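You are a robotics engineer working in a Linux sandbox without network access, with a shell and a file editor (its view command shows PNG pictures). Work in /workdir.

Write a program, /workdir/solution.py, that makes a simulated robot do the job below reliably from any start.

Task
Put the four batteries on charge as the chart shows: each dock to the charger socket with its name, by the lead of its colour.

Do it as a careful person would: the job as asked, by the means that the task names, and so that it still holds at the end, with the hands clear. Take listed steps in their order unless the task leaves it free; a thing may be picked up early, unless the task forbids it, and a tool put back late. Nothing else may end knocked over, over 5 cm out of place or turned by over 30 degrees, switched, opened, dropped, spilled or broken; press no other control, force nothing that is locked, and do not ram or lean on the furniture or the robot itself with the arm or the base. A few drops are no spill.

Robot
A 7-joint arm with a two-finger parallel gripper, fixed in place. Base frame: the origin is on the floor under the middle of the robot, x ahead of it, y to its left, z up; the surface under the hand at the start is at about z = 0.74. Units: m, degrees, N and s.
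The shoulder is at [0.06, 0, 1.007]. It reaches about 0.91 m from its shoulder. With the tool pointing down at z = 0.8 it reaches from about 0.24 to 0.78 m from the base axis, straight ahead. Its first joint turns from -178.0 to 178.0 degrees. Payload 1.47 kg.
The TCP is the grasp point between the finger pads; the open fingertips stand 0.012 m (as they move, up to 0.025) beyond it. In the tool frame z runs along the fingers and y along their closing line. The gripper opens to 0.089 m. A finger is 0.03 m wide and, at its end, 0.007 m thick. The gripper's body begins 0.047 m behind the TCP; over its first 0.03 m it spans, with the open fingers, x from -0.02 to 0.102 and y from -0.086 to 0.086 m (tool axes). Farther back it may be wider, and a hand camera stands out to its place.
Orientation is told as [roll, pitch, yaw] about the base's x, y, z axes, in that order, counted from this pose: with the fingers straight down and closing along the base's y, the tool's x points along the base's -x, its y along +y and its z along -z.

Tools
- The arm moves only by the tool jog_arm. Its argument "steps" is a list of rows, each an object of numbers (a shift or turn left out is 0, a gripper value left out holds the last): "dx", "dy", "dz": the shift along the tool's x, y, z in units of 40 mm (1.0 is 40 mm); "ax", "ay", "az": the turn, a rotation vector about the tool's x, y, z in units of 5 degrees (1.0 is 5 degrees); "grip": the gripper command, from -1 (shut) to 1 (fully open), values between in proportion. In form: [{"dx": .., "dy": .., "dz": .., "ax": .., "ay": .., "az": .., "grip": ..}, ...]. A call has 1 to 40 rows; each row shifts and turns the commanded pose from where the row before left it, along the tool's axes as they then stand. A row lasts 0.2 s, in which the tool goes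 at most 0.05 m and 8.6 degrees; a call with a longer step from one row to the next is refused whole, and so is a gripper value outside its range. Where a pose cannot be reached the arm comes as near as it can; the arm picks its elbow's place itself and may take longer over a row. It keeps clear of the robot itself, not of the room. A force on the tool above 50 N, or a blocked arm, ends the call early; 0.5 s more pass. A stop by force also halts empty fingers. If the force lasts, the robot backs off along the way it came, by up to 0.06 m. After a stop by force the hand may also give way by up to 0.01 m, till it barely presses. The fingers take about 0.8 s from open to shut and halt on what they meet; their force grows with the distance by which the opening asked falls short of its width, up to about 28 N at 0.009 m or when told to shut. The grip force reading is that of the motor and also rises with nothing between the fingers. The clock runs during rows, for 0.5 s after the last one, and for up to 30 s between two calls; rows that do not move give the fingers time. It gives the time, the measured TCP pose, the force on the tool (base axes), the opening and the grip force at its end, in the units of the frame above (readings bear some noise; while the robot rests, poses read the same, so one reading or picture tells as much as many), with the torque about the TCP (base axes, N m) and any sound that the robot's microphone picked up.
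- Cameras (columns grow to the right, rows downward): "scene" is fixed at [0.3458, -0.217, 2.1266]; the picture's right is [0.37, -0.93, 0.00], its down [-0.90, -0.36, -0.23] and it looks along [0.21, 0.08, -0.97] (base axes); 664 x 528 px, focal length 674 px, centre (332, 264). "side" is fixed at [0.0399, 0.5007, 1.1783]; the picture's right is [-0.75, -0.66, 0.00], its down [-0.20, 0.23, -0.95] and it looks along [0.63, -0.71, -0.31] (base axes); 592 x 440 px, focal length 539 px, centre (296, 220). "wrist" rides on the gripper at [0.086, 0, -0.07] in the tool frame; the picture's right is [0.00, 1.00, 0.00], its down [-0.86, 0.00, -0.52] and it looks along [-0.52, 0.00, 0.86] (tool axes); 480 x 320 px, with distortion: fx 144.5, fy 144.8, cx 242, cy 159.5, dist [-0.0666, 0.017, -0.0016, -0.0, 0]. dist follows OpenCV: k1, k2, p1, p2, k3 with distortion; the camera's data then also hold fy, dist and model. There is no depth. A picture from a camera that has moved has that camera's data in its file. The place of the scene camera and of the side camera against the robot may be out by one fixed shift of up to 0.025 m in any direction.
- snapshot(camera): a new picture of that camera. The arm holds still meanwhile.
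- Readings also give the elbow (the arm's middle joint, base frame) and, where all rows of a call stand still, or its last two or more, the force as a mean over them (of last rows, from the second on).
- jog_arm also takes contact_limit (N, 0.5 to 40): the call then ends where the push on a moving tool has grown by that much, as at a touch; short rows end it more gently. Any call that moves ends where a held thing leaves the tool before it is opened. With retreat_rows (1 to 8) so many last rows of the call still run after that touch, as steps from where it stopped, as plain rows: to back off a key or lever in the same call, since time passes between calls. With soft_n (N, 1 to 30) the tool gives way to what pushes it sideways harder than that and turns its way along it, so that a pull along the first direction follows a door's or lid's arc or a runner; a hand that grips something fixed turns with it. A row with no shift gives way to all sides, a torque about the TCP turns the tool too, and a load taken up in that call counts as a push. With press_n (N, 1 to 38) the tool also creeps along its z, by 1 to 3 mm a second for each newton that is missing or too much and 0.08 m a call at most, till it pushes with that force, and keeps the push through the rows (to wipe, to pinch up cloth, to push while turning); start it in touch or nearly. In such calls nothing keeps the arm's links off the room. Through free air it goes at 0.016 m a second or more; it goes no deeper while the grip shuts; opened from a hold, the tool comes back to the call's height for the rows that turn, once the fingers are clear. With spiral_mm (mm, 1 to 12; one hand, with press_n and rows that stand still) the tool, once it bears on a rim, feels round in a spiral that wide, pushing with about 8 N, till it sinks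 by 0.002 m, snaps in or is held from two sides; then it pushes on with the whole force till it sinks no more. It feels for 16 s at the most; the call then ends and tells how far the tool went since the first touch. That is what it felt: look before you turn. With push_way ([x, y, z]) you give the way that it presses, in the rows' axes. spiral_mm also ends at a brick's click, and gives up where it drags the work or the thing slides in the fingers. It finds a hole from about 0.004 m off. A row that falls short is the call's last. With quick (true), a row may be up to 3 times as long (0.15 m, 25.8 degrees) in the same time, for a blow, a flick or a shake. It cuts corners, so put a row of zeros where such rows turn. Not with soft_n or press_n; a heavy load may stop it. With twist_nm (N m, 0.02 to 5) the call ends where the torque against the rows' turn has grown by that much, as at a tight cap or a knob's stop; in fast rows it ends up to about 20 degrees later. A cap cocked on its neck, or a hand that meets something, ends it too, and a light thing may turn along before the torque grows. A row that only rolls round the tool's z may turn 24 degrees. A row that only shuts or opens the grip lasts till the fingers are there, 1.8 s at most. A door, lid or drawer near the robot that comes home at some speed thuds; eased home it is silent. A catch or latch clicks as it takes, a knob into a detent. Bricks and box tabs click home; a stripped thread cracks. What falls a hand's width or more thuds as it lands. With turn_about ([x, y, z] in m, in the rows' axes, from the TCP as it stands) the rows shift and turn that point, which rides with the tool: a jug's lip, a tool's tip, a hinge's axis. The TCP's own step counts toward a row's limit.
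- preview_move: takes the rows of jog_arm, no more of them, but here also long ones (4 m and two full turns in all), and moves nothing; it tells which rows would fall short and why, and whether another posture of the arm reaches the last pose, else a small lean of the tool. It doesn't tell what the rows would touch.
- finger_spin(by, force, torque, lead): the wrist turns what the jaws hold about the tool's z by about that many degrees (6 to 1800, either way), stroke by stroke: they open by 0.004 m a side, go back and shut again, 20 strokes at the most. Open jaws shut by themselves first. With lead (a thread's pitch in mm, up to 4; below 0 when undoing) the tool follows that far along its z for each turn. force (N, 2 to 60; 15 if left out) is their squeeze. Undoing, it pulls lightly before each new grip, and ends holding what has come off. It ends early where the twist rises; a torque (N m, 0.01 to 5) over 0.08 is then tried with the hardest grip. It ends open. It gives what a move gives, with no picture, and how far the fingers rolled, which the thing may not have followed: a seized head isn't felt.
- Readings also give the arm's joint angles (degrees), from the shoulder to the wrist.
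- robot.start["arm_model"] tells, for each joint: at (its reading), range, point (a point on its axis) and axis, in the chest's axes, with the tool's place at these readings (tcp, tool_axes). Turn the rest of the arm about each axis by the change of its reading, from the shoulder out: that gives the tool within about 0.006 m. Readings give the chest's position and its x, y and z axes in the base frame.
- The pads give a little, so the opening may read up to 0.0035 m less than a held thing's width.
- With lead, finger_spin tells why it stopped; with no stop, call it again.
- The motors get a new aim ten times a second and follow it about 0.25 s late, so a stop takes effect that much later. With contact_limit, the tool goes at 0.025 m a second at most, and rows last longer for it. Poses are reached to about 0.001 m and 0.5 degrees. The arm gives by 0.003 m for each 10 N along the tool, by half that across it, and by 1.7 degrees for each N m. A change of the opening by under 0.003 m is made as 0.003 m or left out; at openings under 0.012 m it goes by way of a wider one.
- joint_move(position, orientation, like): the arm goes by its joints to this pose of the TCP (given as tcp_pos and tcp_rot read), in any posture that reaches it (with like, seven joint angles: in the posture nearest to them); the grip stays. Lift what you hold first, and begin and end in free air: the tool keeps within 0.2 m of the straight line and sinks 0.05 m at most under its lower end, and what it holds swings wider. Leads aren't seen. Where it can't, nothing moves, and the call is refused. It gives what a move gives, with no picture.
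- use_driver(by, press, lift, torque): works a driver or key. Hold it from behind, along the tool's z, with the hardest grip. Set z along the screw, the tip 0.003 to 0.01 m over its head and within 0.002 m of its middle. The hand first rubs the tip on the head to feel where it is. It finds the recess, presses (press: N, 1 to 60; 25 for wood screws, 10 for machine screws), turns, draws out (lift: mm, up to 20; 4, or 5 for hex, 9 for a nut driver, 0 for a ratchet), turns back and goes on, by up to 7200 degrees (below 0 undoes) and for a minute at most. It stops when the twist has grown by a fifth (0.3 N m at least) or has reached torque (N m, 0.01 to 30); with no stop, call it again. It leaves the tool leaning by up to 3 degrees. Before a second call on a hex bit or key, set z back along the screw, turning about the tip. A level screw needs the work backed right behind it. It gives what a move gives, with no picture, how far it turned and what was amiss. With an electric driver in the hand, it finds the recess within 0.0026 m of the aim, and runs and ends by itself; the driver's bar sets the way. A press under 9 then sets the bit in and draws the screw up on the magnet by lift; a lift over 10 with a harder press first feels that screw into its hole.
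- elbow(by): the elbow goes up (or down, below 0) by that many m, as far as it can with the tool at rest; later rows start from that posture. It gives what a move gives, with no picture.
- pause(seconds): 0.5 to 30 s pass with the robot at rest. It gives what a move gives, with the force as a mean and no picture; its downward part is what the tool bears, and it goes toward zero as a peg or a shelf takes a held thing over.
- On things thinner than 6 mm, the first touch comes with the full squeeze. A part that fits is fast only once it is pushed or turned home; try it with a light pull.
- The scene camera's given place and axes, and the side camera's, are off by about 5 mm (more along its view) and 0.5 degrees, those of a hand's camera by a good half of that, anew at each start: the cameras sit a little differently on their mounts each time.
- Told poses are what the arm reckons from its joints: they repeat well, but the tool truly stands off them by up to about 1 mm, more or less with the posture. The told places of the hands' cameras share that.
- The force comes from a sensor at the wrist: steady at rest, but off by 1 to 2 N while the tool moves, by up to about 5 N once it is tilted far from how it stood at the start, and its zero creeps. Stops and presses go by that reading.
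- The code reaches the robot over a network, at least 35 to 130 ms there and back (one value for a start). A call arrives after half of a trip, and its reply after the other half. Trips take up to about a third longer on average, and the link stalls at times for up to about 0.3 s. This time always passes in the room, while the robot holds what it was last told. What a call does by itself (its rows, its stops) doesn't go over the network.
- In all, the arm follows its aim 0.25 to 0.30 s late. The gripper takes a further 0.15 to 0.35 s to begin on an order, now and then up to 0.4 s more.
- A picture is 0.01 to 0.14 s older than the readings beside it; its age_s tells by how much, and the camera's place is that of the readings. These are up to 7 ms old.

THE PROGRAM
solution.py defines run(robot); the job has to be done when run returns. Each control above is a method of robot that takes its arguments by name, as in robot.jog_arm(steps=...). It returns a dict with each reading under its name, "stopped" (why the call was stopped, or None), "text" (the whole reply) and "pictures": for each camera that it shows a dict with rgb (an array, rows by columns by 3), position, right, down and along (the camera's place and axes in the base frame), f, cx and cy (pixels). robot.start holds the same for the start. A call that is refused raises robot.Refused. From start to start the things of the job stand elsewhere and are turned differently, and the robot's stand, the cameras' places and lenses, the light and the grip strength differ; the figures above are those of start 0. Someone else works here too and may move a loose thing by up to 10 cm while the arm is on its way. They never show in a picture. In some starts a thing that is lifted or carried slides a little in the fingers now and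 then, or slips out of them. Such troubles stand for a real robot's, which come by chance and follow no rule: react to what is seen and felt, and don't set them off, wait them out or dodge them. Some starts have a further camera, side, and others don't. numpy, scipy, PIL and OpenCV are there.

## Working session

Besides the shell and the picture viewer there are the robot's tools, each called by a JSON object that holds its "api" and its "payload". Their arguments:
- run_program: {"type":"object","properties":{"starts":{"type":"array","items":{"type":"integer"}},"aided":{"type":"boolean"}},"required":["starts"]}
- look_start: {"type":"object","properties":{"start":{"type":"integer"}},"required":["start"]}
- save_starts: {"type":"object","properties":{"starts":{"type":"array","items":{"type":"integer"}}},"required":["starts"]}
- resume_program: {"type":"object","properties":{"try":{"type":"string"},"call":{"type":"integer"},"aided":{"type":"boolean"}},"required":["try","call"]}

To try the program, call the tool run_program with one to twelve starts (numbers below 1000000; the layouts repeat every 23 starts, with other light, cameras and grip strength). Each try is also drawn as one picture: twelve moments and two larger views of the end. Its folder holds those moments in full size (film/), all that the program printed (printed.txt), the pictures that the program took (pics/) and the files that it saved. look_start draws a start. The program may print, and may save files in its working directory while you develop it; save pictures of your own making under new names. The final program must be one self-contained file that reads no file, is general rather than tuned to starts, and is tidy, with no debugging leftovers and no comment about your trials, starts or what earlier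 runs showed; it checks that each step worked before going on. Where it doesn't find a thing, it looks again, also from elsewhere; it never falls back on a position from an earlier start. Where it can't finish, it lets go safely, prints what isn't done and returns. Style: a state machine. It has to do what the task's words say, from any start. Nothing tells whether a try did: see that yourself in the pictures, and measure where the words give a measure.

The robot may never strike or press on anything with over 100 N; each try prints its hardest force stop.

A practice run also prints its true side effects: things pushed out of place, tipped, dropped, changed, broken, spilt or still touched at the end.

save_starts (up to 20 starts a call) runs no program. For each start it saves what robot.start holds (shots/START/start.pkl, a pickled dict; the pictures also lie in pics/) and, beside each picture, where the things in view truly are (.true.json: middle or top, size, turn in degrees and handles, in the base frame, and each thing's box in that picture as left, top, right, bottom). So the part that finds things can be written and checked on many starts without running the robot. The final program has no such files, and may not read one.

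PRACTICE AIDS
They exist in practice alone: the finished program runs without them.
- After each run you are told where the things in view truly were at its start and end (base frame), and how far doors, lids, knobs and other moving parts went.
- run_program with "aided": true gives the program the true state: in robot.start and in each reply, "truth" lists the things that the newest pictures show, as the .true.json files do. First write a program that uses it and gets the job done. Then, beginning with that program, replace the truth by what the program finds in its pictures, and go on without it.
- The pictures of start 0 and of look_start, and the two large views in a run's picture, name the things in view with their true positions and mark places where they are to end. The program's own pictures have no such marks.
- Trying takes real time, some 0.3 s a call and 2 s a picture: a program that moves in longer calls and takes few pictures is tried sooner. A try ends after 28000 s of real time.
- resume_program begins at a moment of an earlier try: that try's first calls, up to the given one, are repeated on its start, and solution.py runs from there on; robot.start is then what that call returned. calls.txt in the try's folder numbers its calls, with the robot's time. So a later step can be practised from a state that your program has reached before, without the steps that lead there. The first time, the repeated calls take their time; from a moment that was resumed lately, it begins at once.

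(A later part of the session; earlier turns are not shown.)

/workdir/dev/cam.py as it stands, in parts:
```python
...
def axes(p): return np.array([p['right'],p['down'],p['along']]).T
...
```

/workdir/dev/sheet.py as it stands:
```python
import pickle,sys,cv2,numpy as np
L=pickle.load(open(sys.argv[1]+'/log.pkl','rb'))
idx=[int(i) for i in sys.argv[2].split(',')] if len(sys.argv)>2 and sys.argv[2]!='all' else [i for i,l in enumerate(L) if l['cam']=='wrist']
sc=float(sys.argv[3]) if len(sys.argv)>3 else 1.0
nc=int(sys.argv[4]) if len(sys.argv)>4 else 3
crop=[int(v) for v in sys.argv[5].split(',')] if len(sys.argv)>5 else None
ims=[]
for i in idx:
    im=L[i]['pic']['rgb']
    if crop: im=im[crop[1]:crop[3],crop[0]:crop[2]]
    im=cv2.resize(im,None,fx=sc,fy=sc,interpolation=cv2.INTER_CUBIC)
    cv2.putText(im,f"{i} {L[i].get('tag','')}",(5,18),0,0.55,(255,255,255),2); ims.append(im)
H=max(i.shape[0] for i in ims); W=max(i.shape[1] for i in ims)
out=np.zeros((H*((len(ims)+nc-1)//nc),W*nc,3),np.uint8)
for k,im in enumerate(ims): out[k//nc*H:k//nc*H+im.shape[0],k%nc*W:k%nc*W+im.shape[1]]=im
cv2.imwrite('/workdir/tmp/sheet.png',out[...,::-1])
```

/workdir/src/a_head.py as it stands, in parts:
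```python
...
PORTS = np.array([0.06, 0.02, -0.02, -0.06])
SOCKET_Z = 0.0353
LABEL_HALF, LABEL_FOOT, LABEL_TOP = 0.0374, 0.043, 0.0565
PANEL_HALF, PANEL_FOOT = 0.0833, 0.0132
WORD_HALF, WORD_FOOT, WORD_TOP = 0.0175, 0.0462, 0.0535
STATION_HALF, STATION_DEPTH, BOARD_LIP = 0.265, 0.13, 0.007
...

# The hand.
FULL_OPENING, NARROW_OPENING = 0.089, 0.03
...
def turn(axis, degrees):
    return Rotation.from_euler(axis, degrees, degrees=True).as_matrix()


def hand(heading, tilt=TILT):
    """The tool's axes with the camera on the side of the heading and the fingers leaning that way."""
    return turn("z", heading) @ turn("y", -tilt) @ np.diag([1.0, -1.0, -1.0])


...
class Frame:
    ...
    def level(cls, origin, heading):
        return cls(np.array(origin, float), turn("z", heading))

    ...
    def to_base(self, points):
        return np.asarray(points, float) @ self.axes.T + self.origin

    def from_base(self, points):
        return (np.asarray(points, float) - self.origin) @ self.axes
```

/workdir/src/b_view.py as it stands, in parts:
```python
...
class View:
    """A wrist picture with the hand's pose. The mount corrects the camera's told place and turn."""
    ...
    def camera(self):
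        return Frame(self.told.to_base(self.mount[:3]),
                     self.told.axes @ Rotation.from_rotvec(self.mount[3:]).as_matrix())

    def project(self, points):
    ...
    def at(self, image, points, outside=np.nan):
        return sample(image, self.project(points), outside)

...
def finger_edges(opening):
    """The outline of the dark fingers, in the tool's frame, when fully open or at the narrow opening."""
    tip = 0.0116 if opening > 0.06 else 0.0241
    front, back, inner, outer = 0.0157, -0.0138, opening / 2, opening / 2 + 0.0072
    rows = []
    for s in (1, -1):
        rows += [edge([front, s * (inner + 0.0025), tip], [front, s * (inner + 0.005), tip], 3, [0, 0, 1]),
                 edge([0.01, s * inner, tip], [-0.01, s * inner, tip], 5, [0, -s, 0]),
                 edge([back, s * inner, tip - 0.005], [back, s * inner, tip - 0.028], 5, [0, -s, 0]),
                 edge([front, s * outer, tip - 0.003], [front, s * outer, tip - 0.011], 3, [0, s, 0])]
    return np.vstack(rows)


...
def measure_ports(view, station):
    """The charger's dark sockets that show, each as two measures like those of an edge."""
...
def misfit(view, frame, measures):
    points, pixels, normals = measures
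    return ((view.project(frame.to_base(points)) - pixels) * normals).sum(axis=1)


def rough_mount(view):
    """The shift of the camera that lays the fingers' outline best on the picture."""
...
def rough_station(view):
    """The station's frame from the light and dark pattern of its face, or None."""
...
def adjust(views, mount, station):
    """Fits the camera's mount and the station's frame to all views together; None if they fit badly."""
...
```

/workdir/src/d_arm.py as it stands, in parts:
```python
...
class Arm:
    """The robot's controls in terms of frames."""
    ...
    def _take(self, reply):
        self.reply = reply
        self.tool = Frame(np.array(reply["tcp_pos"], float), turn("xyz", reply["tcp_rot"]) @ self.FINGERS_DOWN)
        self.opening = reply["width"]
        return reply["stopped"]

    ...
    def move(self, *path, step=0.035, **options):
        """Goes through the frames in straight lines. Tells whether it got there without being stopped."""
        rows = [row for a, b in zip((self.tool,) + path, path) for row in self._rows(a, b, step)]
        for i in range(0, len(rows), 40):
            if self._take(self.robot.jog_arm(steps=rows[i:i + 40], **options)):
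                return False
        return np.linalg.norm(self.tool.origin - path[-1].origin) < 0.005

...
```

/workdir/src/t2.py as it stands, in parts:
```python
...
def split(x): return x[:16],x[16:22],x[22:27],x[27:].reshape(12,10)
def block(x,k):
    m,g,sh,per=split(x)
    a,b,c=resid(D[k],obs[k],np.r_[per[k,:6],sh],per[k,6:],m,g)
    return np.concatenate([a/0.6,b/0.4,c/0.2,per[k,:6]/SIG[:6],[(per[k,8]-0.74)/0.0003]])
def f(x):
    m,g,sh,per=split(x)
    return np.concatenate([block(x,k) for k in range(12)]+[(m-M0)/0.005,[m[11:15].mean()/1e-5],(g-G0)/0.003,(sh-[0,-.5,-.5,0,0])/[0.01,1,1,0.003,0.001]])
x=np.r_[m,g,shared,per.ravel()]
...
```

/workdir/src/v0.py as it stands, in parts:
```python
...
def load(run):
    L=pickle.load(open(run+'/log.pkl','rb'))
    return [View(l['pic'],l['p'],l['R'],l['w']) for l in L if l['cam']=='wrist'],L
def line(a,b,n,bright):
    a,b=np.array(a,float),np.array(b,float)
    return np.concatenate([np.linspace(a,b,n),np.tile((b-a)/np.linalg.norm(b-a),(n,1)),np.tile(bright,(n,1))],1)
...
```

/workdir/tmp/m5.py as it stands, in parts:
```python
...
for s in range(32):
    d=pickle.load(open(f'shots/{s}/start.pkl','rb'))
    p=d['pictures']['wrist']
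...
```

View /workdir/tmp/sheet.png

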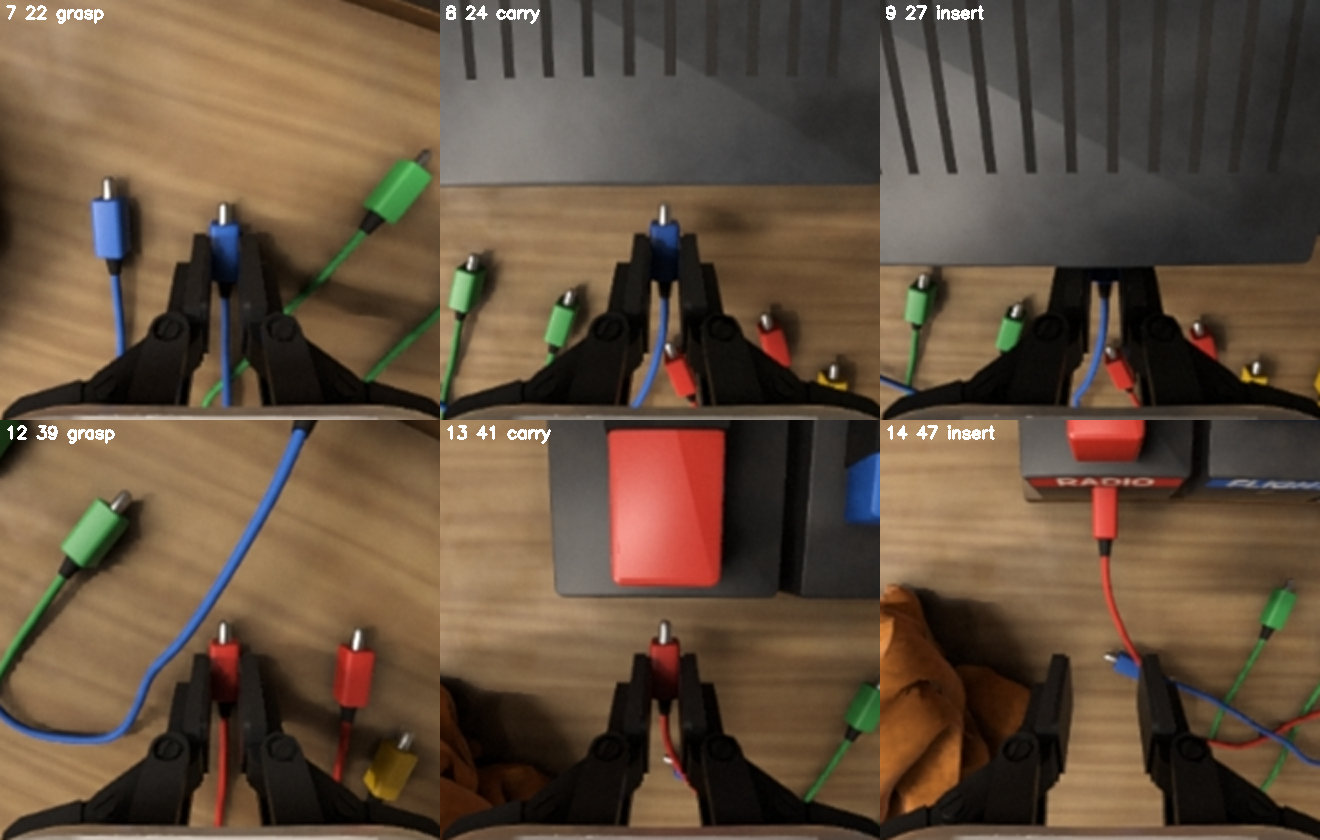

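```bash
cd /workdir && cat > src/t8.py <<'EOF'
import pickle,time,sys
exec(open('src/a_head.py').read()+open('src/b_view.py').read()+open('src/c_plug.py').read())
np.set_printoptions(precision=2,suppress=True,linewidth=200)
L=pickle.load(open('runs/007_start7/log.pkl','rb'))
V=[View(l['pic'],Frame(l['p'],l['R']),l['w']) for l in L[:5]]
V[0].mount=mount=rough_mount(V[0]); st=rough_station(V[0]); print(mount*1000,st.origin*1000,st.heading)
print(adjust(V,mount,st)); print(V[0].mount*1000)
st=Frame.level([0.7156,-0.0896,0.74],0)
for v in V: print(misfit(v,st,measure_ports(v,st)))
EOF
OMP_NUM_THREADS=1 python3 src/t8.py; python3 dev/sheet.py runs/007_start7 all 1 3; grep -n "" runs/004_start0/printed.txt | tail -12 | cut -c1-260
```

```text
[0. 3. 8. 0. 0. 0.] [720. -89. 740.] 0.0
None
[-0.79  6.22  6.4  33.38 14.32 12.94]
[ 0.5  -2.2   1.02 -2.27  1.08 -2.15  1.88 -2.24]
[-2.19 -4.3  -0.8  -4.49  0.84 -4.53  2.89 -4.79]
[ 3.22  6.27  1.48  5.7  -0.09  5.5 ]
[ 1.71  4.9  -0.18  4.89 -2.35  4.84 -4.74  4.61]
[ -5.4    4.42  -8.15   4.36 -12.12   4.9 ]
87:torque: [-0.1, 0.67, 0.01]
88:width: 0.0129
89:finger_force: 27.9
90:joint angles: [-20.1, 36.6, 6.6, 102.4, 2.8, 22.6, -17.8]
91:elbow: [0.2658, -0.0689, 1.211]
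92:joints allow a turn about the tool's z of: [230.0, -190.0]
93:chest position: [-0.0009, -0.0001, 1.0069]
94:chest axes: [[1.0, 0.0, 0.0008], [0.0, 1.0, 0.0], [-0.0008, 0.0, 1.0]]
95:jaws 0.03 0.0309 0.1 60.3 [-32.0, -2.2, -3.0]
96:go [ 0.6831 -0.1522  0.8342] -> [0.7007, -0.1465, 0.848] [0.4, 22.3, -179.7] F [0.0, -1.6, -0.9] T [0.24, -0.06, 0.11] w 0.03 0.0 [-20.4, 31.1, 7.5, 103.2, 3.4, 24.3, -17.7] t 62.1 None []
97:go [ 0.6  -0.12  0.83] -> [0.5996, -0.1195, 0.8303] [0.2, 30.3, -179.9] F [0.4, -1.2, -0.3] T [0.19, 0.03, 0.11] w 0.03 0.1 [-35.6, 18.2, 24.1, 134.4, 15.6, -0.7, -30.3] t 63.5 None []
98:[{'name': 'red lead', 'centre': [0.501, -0.184, 0.743], 'corners': [[0.436, -0.186, 0.742], [0.452, -0.229, 0.742], [0.589, -0.184, 0.746], [0.569, -0.127, 0.747]], 'top_z': 0.747}, {'name': 'red plug', 'centre': [0.589, -0.12, 0.746], 'size': [0.013, 0.013
```

View /workdir/tmp/sheet.png

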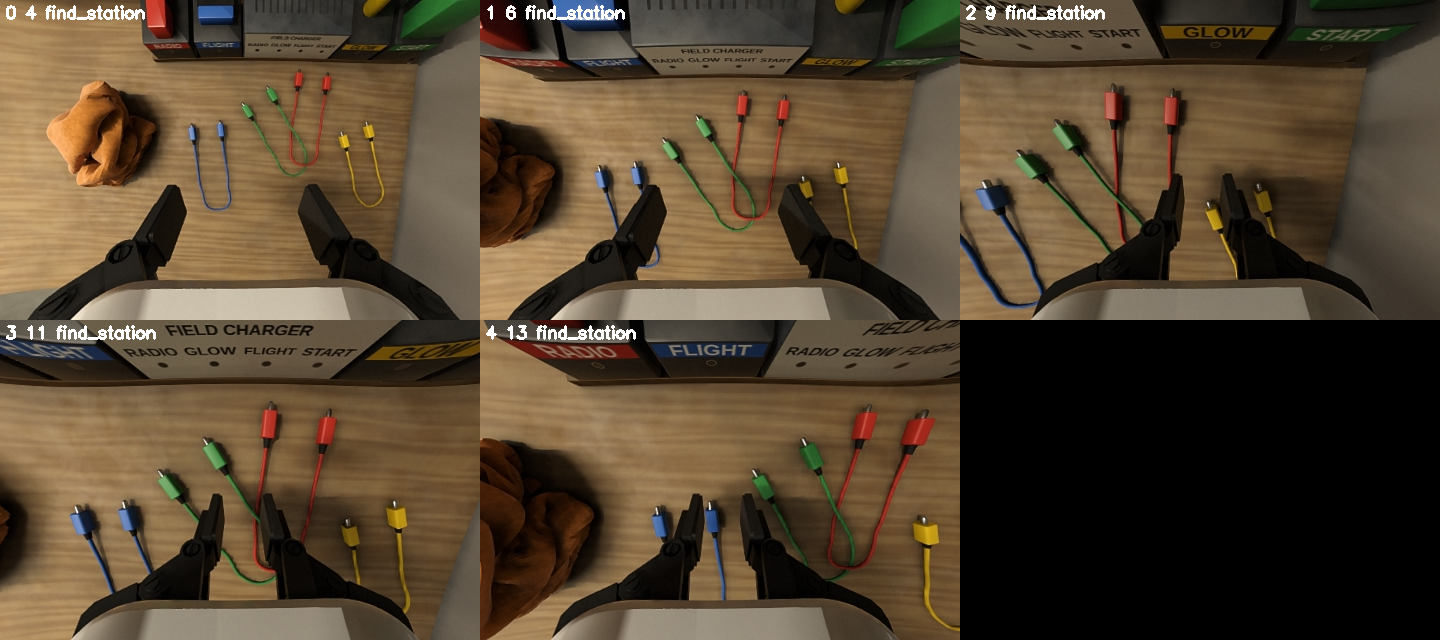

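```bash
cd /workdir && sed -i 's/\[m\[11:15\].mean()\/1e-5\]/[m[11:15].mean()\/1e-5,(m[6]-0.036)\/1e-5]/; s/(per\[k,8\]-0.74)\/0.0003/(per[k,8]-0.74)\/0.0002/; s/(sh-\[0,-.5,-.5,0,0\])\/\[0.01,1,1,0.003,0.001\]/(sh-[0,-.5,-.5,0,0])\/[1e-4,.01,.01,1e-4,1e-4]/; s/loss=.soft_l1.,jac/loss=lambda z:np.where(np.arange(len(z))<len(z)-29,np.stack([2*((1+z)**.5-1),(1+z)**-.5,-.5*(1+z)**-1.5]),np.stack([z,z*0+1,z*0])),jac/' src/t2.py && OMP_NUM_THREADS=1 python3 src/t2.py | tail -15 | cut -c1-150
```

```text
[ 0.0375  0.0434  0.0585  0.0833  0.0139  0.077   0.036   0.2168  0.1292 -0.1292 -0.2172  0.06    0.02   -0.02   -0.06    0.0003]
[ 0.0113  0.0239  0.0001  0.0158 -0.0137  0.0071]
[-0.0001 -0.5016 -0.4979  0.0001  0.0002]
0 [-0.1709 -0.7014 -5.3373] [ 0.3659 -0.0469 -0.1952] [ 0.7153 -0.0902  0.7394 -0.0044] [(333, 0.3), (290, 0.18), (62, 0.09)]
1 [2.0541 1.6202 1.2327] [ 0.3799 -0.2659  0.2473] [0.7155 0.0105 0.7395 0.0047] [(307, 0.39), (243, 0.3), (52, 0.06)]
2 [-0.3659 -1.4786  3.0288] [-0.0217 -0.1372  0.0061] [ 0.7151 -0.0898  0.7395 -0.0236] [(337, 0.39), (268, 0.24), (60, 0.18)]
3 [-2.3721  2.1735  3.1901] [ 0.4522 -0.1765  0.3387] [ 0.7159 -0.1406  0.7399 -0.1387] [(332, 0.26), (264, 0.25), (60, 0.14)]
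4 [-1.3856 -3.0924  3.317 ] [ 0.4971 -0.0528 -0.0042] [ 0.7158 -0.0902  0.7402  0.0134] [(346, 0.29), (273, 0.25), (68, 0.1)]
5 [-2.626  -0.1527  2.1269] [-0.1272  0.0668 -0.1666] [ 0.7159 -0.0902  0.74   -0.035 ] [(307, 0.38), (246, 0.25), (54, 0.22)]
6 [ 0.5636  2.9127 -3.1755] [0.5214 0.0423 0.0133] [ 0.7154 -0.0899  0.7396  0.0062] [(345, 0.39), (264, 0.23), (56, 0.09)]
7 [-0.1437  2.0153  6.8   ] [-0.3276  0.2925  0.1785] [ 0.7158 -0.0894  0.7403  0.0119] [(322, 0.3), (268, 0.25), (64, 0.08)]
8 [1.7414 0.5549 0.2715] [-0.3102 -0.3611 -0.119 ] [ 0.7156 -0.0894  0.7396  0.068 ] [(339, 0.26), (274, 0.23), (56, 0.13)]
9 [0.8802 3.3813 5.7664] [-0.0367  0.3078  0.0978] [0.716  0.0122 0.74   0.2306] [(314, 0.29), (246, 0.25), (56, 0.17)]
10 [-0.6771  0.713  -4.4908] [-0.0567  0.2521  0.0103] [ 0.7165 -0.0905  0.7404 -0.0655] [(373, 0.26), (299, 0.29), (64, 0.19)]
11 [ 0.6427 -0.9879 -5.7065] [-0.279  -0.1675  0.1559] [ 0.7157 -0.0902  0.7394 -0.0541] [(341, 0.35), (286, 0.38), (68, 0.37)]
```

```bash
cd /workdir && python3 - <<'EOF'
s=open('src/a_head.py').read()
s=s.replace("SOCKET_Z = 0.0353","SOCKET_Z = 0.036").replace("0.0374, 0.043, 0.0565","0.0375, 0.0434, 0.057").replace("0.0833, 0.0132","0.0833, 0.0139").replace("0.0175, 0.0462, 0.0535","0.0175, 0.0468, 0.0541")
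open('src/a_head.py','w').write(s)
s=open('src/b_view.py').read()
s=s.replace("tip = 0.0116 if opening > 0.06 else 0.0241","tip = 0.0113 if opening > 0.06 else 0.0239").replace("0.0157, -0.0138","0.0158, -0.0137")
open('src/b_view.py','w').write(s)
EOF
cat > src/x1.py <<'EOF'
def note(*a): pass
def show(a,tag=''):
    r=a.reply; print(tag,r['time'],r['tcp_pos'],r['tcp_rot'],'F',r['contact_force'],'T',r['torque'],r['width'],(r['stopped'] or '')[:40],[l for l in r['text'].split('\n') if 'heard' in l or 'first touch' in l])
def run(robot):
    a=Arm(robot); a.grip=-1
    a.move(Frame(np.array([0.677,-0.1103,0.7998]),hand(0)),step=0.005); show(a)
    for i in range(16):
        d=a.tool.axes.T@[0.0015,0,0]/0.04
        a._take(robot.jog_arm(steps=[dict(dx=d[0],dy=d[1],dz=d[2],grip=-1),dict(grip=-1),dict(grip=-1)])); show(a,i)
        if 'snap' in a.reply['text'] or a.reply['contact_force'][0]<-36: break
EOF
cat src/a_head.py src/b_view.py src/c_plug.py src/d_arm.py src/x1.py | sed 's/^# The hand\./# hand/' > solution.py
```

```text
(no output)
```

{"api": "resume_program", "payload": {"try": "runs/007_start0", "call": 24}}

```text
start 0: the program ran to its end; ended at 56 s after 13 calls; force stops 0; side effects: field rx lead b is still touched; picture: runs/008_start0/film.png
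truly, at the start (base frame, m): red lead middle [0.501, -0.184, 0.743]; red plug middle [0.589, -0.12, 0.746], turned -70.0 degrees; red plug middle [0.608, -0.177, 0.746], turned -70.0 degrees; blue lead middle [0.497, 0.078, 0.744]; blue plug middle [0.596, 0.126, 0.746], turned -75.0 degrees; blue plug middle [0.599, 0.074, 0.747], turned -75.0 degrees; yellow lead middle [0.467, -0.249, 0.744]; yellow plug middle [0.57, -0.218, 0.747], turned -87.0 degrees; yellow plug middle [0.572, -0.277, 0.746], turned -90.0 degrees; green lead middle [0.538, 0.016, 0.743]; green plug middle [0.645, 0.008, 0.746], turned -110.0 degrees; green plug middle [0.624, -0.048, 0.746], turned -110.0 degrees; orange t-shirt middle [0.557, 0.274, 0.777], its own corners (two of the hem, then the upper outer ends) [[0.577, 0.219, 0.743], [0.54, 0.273, 0.741], [0.574, 0.367, 0.741], [0.607, 0.295, 0.741]], the middle of its top edge [0.574, 0.313, 0.793], 17% lying open
truly, at the end (base frame, m): red lead middle [0.501, -0.184, 0.743]; red plug middle [0.589, -0.12, 0.746], turned -70.0 degrees; red plug middle [0.608, -0.177, 0.746], turned -70.0 degrees; blue lead middle [0.577, -0.04, 0.753]; blue plug middle [0.603, 0.108, 0.747], turned -27.0 degrees; blue plug middle [0.701, -0.11, 0.776], turned -90.0 degrees; yellow lead middle [0.467, -0.249, 0.744]; yellow plug middle [0.57, -0.218, 0.747], turned -87.0 degrees; yellow plug middle [0.572, -0.277, 0.746], turned -90.0 degrees; green lead middle [0.538, 0.015, 0.743]; green plug middle [0.645, 0.008, 0.746], turned -110.0 degrees; green plug middle [0.624, -0.048, 0.746], turned -110.0 degrees; orange t-shirt middle [0.557, 0.274, 0.777], its own corners (two of the hem, then the upper outer ends) [[0.577, 0.219, 0.743],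 [0.54, 0.273, 0.741], [0.574, 0.367, 0.741], [0.607, 0.295, 0.741]], the middle of its top edge [0.574, 0.313, 0.793], 17% lying open
 41.6 [0.6767, -0.1102, 0.7995] [0.5, 19.9, -179.6] F [-0.2, -0.6, -0.7] T [0.1, -0.05, 0.03] 0.0129  []
0 42.8 [0.6781, -0.1094, 0.7999] [0.4, 20.0, -179.6] F [0.1, -0.2, -1.2] T [0.05, -0.05, 0.01] 0.0129  []
1 44.0 [0.68, -0.1098, 0.8001] [0.4, 20.0, -179.6] F [-0.2, -0.8, -1.3] T [0.13, -0.09, 0.05] 0.0129  []
2 45.1 [0.681, -0.1099, 0.7998] [0.4, 19.8, -179.6] F [-1.9, 0.3, -1.3] T [0.11, -0.02, 0.07] 0.0129  []
3 46.3 [0.6822, -0.1103, 0.7996] [0.4, 19.7, -179.7] F [-2.0, -0.9, -2.5] T [0.11, 0.1, 0.04] 0.0129  []
4 47.5 [0.6827, -0.1105, 0.7996] [0.2, 19.7, -179.8] F [-4.3, -1.0, -1.3] T [0.12, 0.13, 0.04] 0.0129  []
5 48.7 [0.6833, -0.1108, 0.8001] [0.2, 19.7, -179.9] F [-7.3, -0.9, 0.5] T [0.1, 0.12, 0.03] 0.0129  []
6 49.8 [0.6839, -0.1106, 0.8001] [0.2, 19.6, -179.9] F [-9.5, -0.2, 1.7] T [0.12, 0.16, 0.05] 0.0129  []
7 51.0 [0.6844, -0.1106, 0.8001] [0.2, 19.5, -179.9] F [-12.4, -0.1, 2.7] T [0.11, 0.18, 0.05] 0.0129  []
8 52.2 [0.685, -0.1106, 0.8] [0.2, 19.4, -180.0] F [-14.5, 0.0, 3.4] T [0.07, 0.23, 0.04] 0.0129  []
9 53.4 [0.6855, -0.1107, 0.8002] [0.1, 19.2, -179.9] F [-17.3, 0.6, 4.8] T [0.11, 0.26, 0.07] 0.0129  []
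10 54.5 [0.6857, -0.1107, 0.8002] [0.1, 19.2, -179.9] F [-18.3, 0.7, 5.2] T [0.11, 0.27, 0.07] 0.0129  []
11 55.7 [0.6887, -0.1106, 0.8002] [0.1, 19.3, -179.9] F [-16.2, 0.0, 4.3] T [0.15, 0.16, 0.07] 0.0129  ['heard: snap']
```

```bash
cd /workdir && cat > src/t9.py <<'EOF'
import pickle,time,sys
exec(open('src/a_head.py').read()+open('src/b_view.py').read())
ims=[]
for s in range(32):
    S=pickle.load(open(f'shots/{s}/start.pkl','rb'))
    if 'side' not in S['pictures']: continue
    tool=Frame(np.array(S['tcp_pos']),turn('xyz',S['tcp_rot'])@np.diag([-1.,1,-1]))
    v=View(S['pictures']['side'],tool,0.089)
    d=tool.from_base(v.camera.origin); az=np.degrees(np.arctan2(d[1],d[0]))
    top=v.project(tool.to_base([0,0,-0.2])); c=v.project(tool.origin)
    if top[1]<0 or not 60<c[0]<530: continue
    r=np.array([-d[1],d[0],0])/np.hypot(d[0],d[1])
    P=np.arange(-0.15,0.15,0.001)[None,:,None]*r+np.arange(-0.3,0.04,0.001)[:,None,None]*np.array([0,0,1])
    im=np.ascontiguousarray(np.clip(v.at(v.rgb,tool.to_base(P),0),0,255).astype(np.uint8))
    for k in range(0,300,50): cv2.line(im,(k,0),(k,340),(255,0,0) if k==150 else (0,160,0),1)
    for k in range(0,340,50): cv2.line(im,(0,k),(300,k),(255,0,0) if k==300 else (0,160,0),1)
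    cv2.putText(im,f"{s} az{az:.0f} r{r[0]:.1f},{r[1]:.1f} d{np.linalg.norm(d):.2f}",(3,14),0,0.45,(255,255,0),1); ims.append((az,im))
ims=[i for _,i in sorted(ims,key=lambda x:x[0])]; print(len(ims)); ims=(ims+[ims[0]*0]*10)[:10]
cv2.imwrite('tmp/sheet.png',np.vstack([np.hstack(ims[:5]),np.hstack(ims[5:])])[...,::-1])
EOF
python3 src/t9.py
```

```text
17
```

View /workdir/tmp/sheet.png

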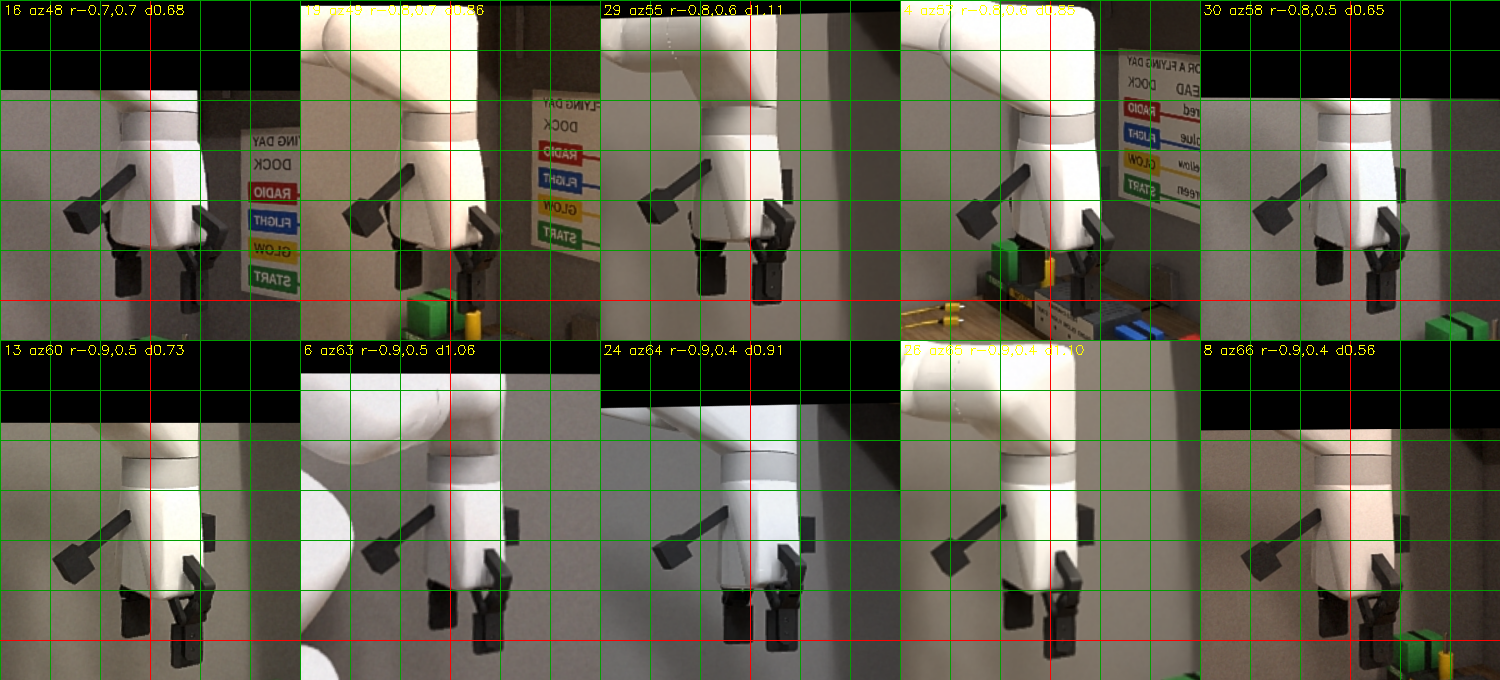

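```bash
cd /workdir && grep " pic " runs/007_start1/notes.txt | awk '{print $1,$3,$4}' | sed 's/look<look<//' | tr '\n' ';' | cut -c1-700; python3 dev/sheet.py runs/007_start1 5,6,10,11,15,16,17,20,21 1 3; cp tmp/sheet.png tmp/s_a.png;  python3 dev/sheet.py runs/007_start0 10,15,20,25,30,35,40,41,26 1 3
```

```text
#4 0 find_station;#6 1 find_station;#9 2 find_station;#11 3 find_station;#13 4 find_station;#15 5 survey;#17 6 grasp;#22 7 grasp;#24 8 carry;#27 9 insert;#32 10 survey;#34 11 grasp;#39 12 grasp;#41 13 carry;#47 14 insert;#49 15 survey;#51 16 grasp;#56 17 grasp;#58 18 carry;#64 19 insert;#66 20 survey;#68 21 grasp;#73 22 grasp;#75 23 carry;#78 24 insert;#83 25 survey;#85 26 grasp;#90 27 grasp;#92 28 carry;#95 29 insert;#100 30 survey;#102 31 grasp;#104 32 survey;#106 33 grasp;#108 34 survey;#110 35 grasp;#112 36 survey;#114 37 grasp;#116 38 survey;#118 39 grasp;#120 40 survey;#122 41 grasp;#124 42 survey;#126 43 grasp;#128 44 survey;
```

View /workdir/tmp/s_a.png

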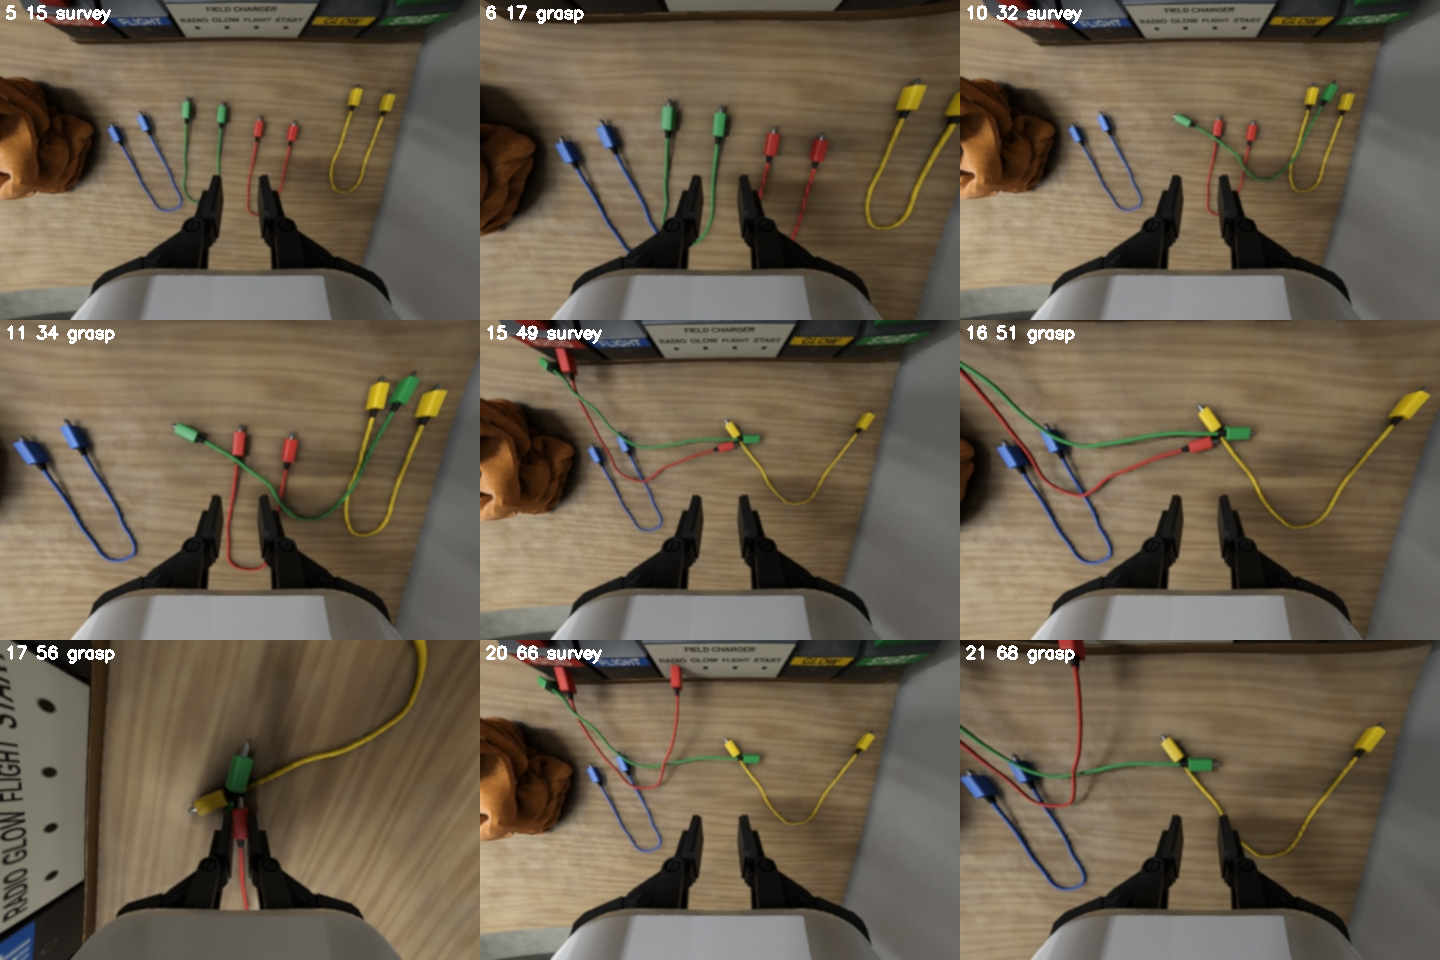

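View /workdir/tmp/sheet.png

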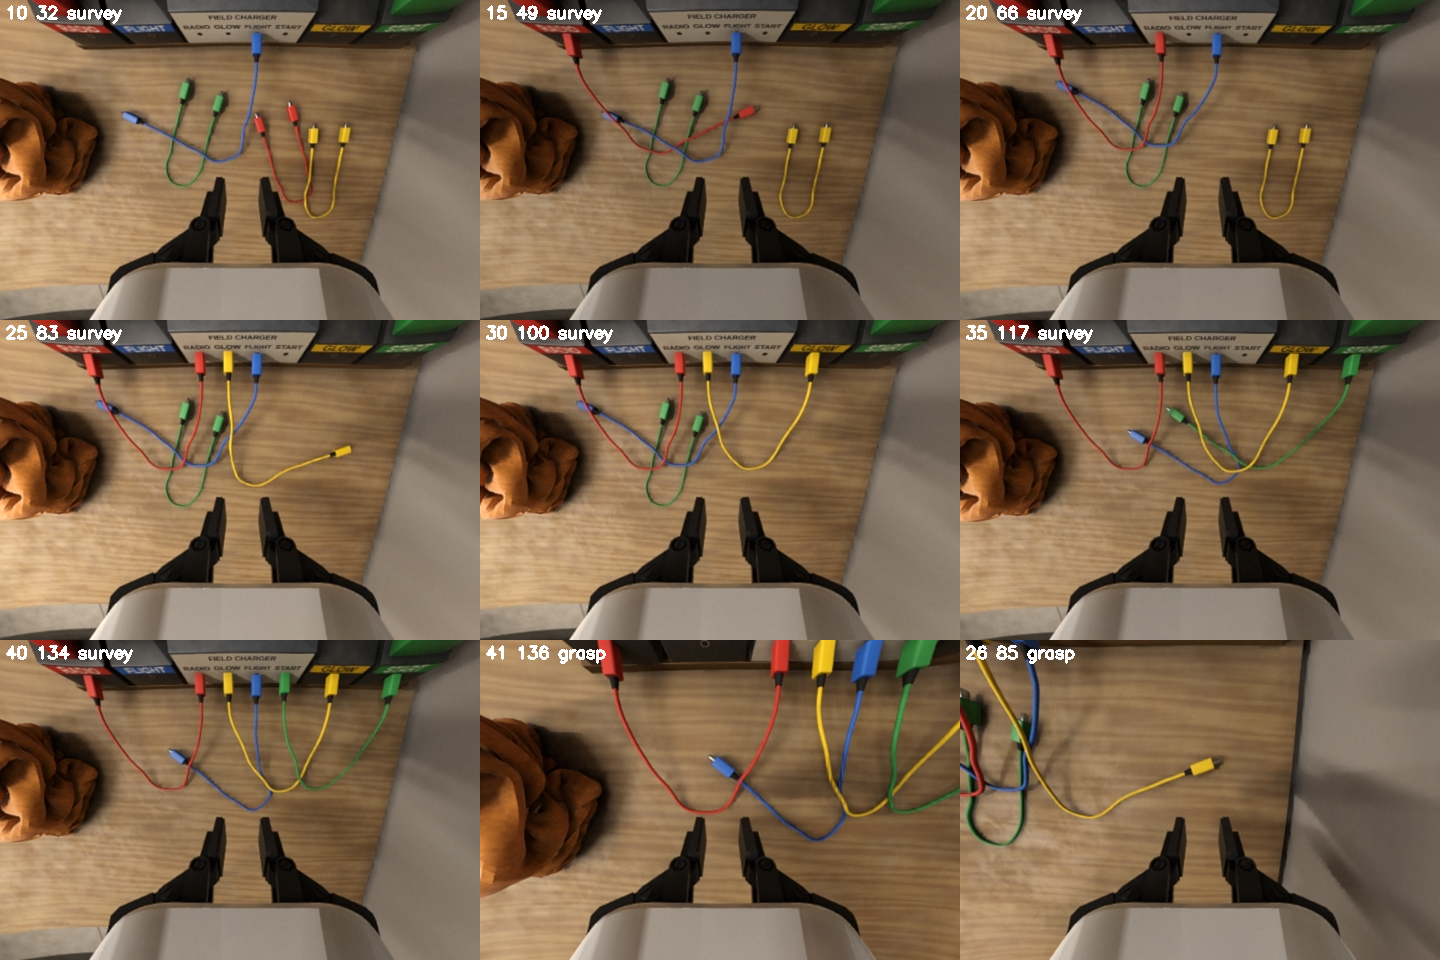

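```bash
cd /workdir && cat > src/x2.py <<'EOF'
def note(*a): pass
def run(robot):
    a=Arm(robot); a.grip=-1
    for dy,dz in [(0,0),(1.5,0),(-2.5,0),(0,1.5),(0,-1.5),(0,2.5),(0,-2.5),(0,4),(4,0)]:
        p=np.array([0.677,-0.1104+dy/1000,0.7999+dz/1000])
        a.move(Frame(p-[0.008,0,0],hand(0)),step=0.005); a.move(Frame(p,hand(0)),step=0.005)
        z=np.array(a.reply['contact_force']); out=[]; n=0
        print('offset',dy,dz,'at',np.round((a.tool.origin-[0.68,-0.1104,0.7999])*1000,1))
        for i in range(8):
            d=a.tool.axes.T@[0.002,0,0]/0.04; n+=1
            a._take(robot.jog_arm(steps=[dict(dx=d[0],dy=d[1],dz=d[2],grip=-1),dict(grip=-1),dict(grip=-1)]))
            f=np.array(a.reply['contact_force'])-z; e=(a.tool.origin-[0.68,-0.1104,0.7999])*1000
            if i: out.append('%.1f,%.1f,%.1f|%.0f,%.0f,%.0f'%(*e,*f))
            if f[0]<-11: break
        print('   ','  '.join(out),a.reply['tcp_rot'])
        d=a.tool.axes.T@[-0.002*n-0.006,0,0]/0.04/4
        a._take(robot.jog_arm(steps=[dict(dx=d[0],dy=d[1],dz=d[2],grip=-1)]*4))
EOF
cat src/a_head.py src/b_view.py src/c_plug.py src/d_arm.py src/x2.py > solution.py
```

```text
(no output)
```

{"api": "resume_program", "payload": {"try": "runs/007_start0", "call": 24}}

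```text
start 0: the program ran to its end; ended at 126 s after 75 calls; force stops 0; side effects: field rx lead b is still touched; picture: runs/009_start0/film.png
truly, at the start (base frame, m): red lead middle [0.501, -0.184, 0.743]; red plug middle [0.589, -0.12, 0.746], turned -70.0 degrees; red plug middle [0.608, -0.177, 0.746], turned -70.0 degrees; blue lead middle [0.497, 0.078, 0.744]; blue plug middle [0.596, 0.126, 0.746], turned -75.0 degrees; blue plug middle [0.599, 0.074, 0.747], turned -75.0 degrees; yellow lead middle [0.467, -0.249, 0.744]; yellow plug middle [0.57, -0.218, 0.747], turned -87.0 degrees; yellow plug middle [0.572, -0.277, 0.746], turned -90.0 degrees; green lead middle [0.538, 0.016, 0.743]; green plug middle [0.645, 0.008, 0.746], turned -110.0 degrees; green plug middle [0.624, -0.048, 0.746], turned -110.0 degrees; orange t-shirt middle [0.557, 0.274, 0.777], its own corners (two of the hem, then the upper outer ends) [[0.577, 0.219, 0.743], [0.54, 0.273, 0.741], [0.574, 0.367, 0.741], [0.607, 0.295, 0.741]], the middle of its top edge [0.574, 0.313, 0.793], 17% lying open
truly, at the end (base frame, m): red lead middle [0.501, -0.184, 0.743]; red plug middle [0.589, -0.12, 0.746], turned -70.0 degrees; red plug middle [0.608, -0.177, 0.746], turned -70.0 degrees; blue lead middle [0.567, -0.039, 0.752]; blue plug middle [0.603, 0.106, 0.747], turned -25.0 degrees; blue plug middle [0.683, -0.106, 0.776], turned -89.0 degrees; yellow lead middle [0.467, -0.249, 0.744]; yellow plug middle [0.57, -0.218, 0.747], turned -87.0 degrees; yellow plug middle [0.572, -0.277, 0.746], turned -90.0 degrees; green lead middle [0.538, 0.015, 0.743]; green plug middle [0.645, 0.008, 0.746], turned -110.0 degrees; green plug middle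 [0.624, -0.048, 0.746], turned -110.0 degrees; orange t-shirt middle [0.557, 0.274, 0.777], its own corners (two of the hem, then the upper outer ends) [[0.577, 0.219, 0.743], [0.54, 0.273, 0.741], [0.574, 0.367, 0.741], [0.607, 0.295, 0.741]], the middle of its top edge [0.574, 0.313, 0.793], 17% lying open
offset 0 0 at [-2.8  0.4  0.8]
    1.0,0.0,0.4|-3,0,-0  2.1,-0.1,0.5|-5,0,0  3.1,-0.2,-0.1|-8,0,1  3.9,-0.4,0.1|-11,-0,3  4.6,-0.2,0.3|-15,0,3 [0.0, 19.3, 179.9]
offset 1.5 0 at [-4.   1.3 -1.1]
    0.8,1.4,-1.0|-1,1,0  1.4,0.9,-0.9|-5,0,2  1.8,0.5,-0.8|-7,1,3  2.0,0.2,-0.7|-12,1,5 [0.1, 19.3, 179.8]
offset -2.5 0 at [-3.  -2.4  0.2]
    0.4,-3.1,0.2|-2,0,0  1.1,-1.9,-0.6|-5,1,1  1.3,-1.8,-0.6|-7,2,2  1.5,-1.8,-0.5|-13,2,4 [-0.3, 19.4, -180.0]
offset 0 1.5 at [-2.7 -0.2  2.5]
    0.5,0.2,2.3|-1,1,-0  1.3,-0.2,1.6|-3,1,0  2.3,-0.2,0.7|-6,1,0  3.5,-0.4,0.2|-8,1,0  4.2,-0.3,0.2|-11,2,2 [0.2, 19.3, -179.8]
offset 0 -1.5 at [-2.6 -0.5 -1.8]
    0.7,-0.5,-1.9|-1,-0,-0  0.9,-0.5,-1.7|-6,0,2  1.0,-0.5,-1.7|-11,1,4 [-0.1, 19.6, -179.9]
offset 0 2.5 at [-3.  -0.5  2.1]
    0.7,0.4,2.2|-0,0,0  1.3,0.0,1.6|-3,1,1  2.1,-0.1,1.1|-6,1,1  3.4,-0.1,0.4|-7,0,0  4.4,-0.1,0.4|-10,1,1  5.0,-0.1,0.5|-13,1,3 [0.0, 19.0, 179.8]
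offset 0 -2.5 at [-3.1 -0.2 -3. ]
    0.8,0.4,-2.0|-2,-0,-0  0.9,0.4,-1.9|-6,0,2  1.0,0.2,-1.7|-11,1,4 [-0.3, 19.4, 179.8]
offset 0 4 at [-2.8 -0.2  4.8]
    0.3,-0.2,3.7|-2,0,0  0.4,-0.2,3.9|-7,1,2  1.6,-0.6,1.5|-7,0,-1  2.3,-0.3,1.2|-8,1,-1  4.0,-0.1,0.5|-10,0,-1  5.0,-0.3,0.4|-13,1,0 [0.2, 18.9, 180.0]
offset 4 0 at [-3.1  3.9 -0.7]
    0.2,3.8,-0.9|-3,0,0  0.3,3.8,-0.7|-7,1,2  0.3,3.5,-1.1|-11,1,4 [-0.3, 19.4, -179.7]
```

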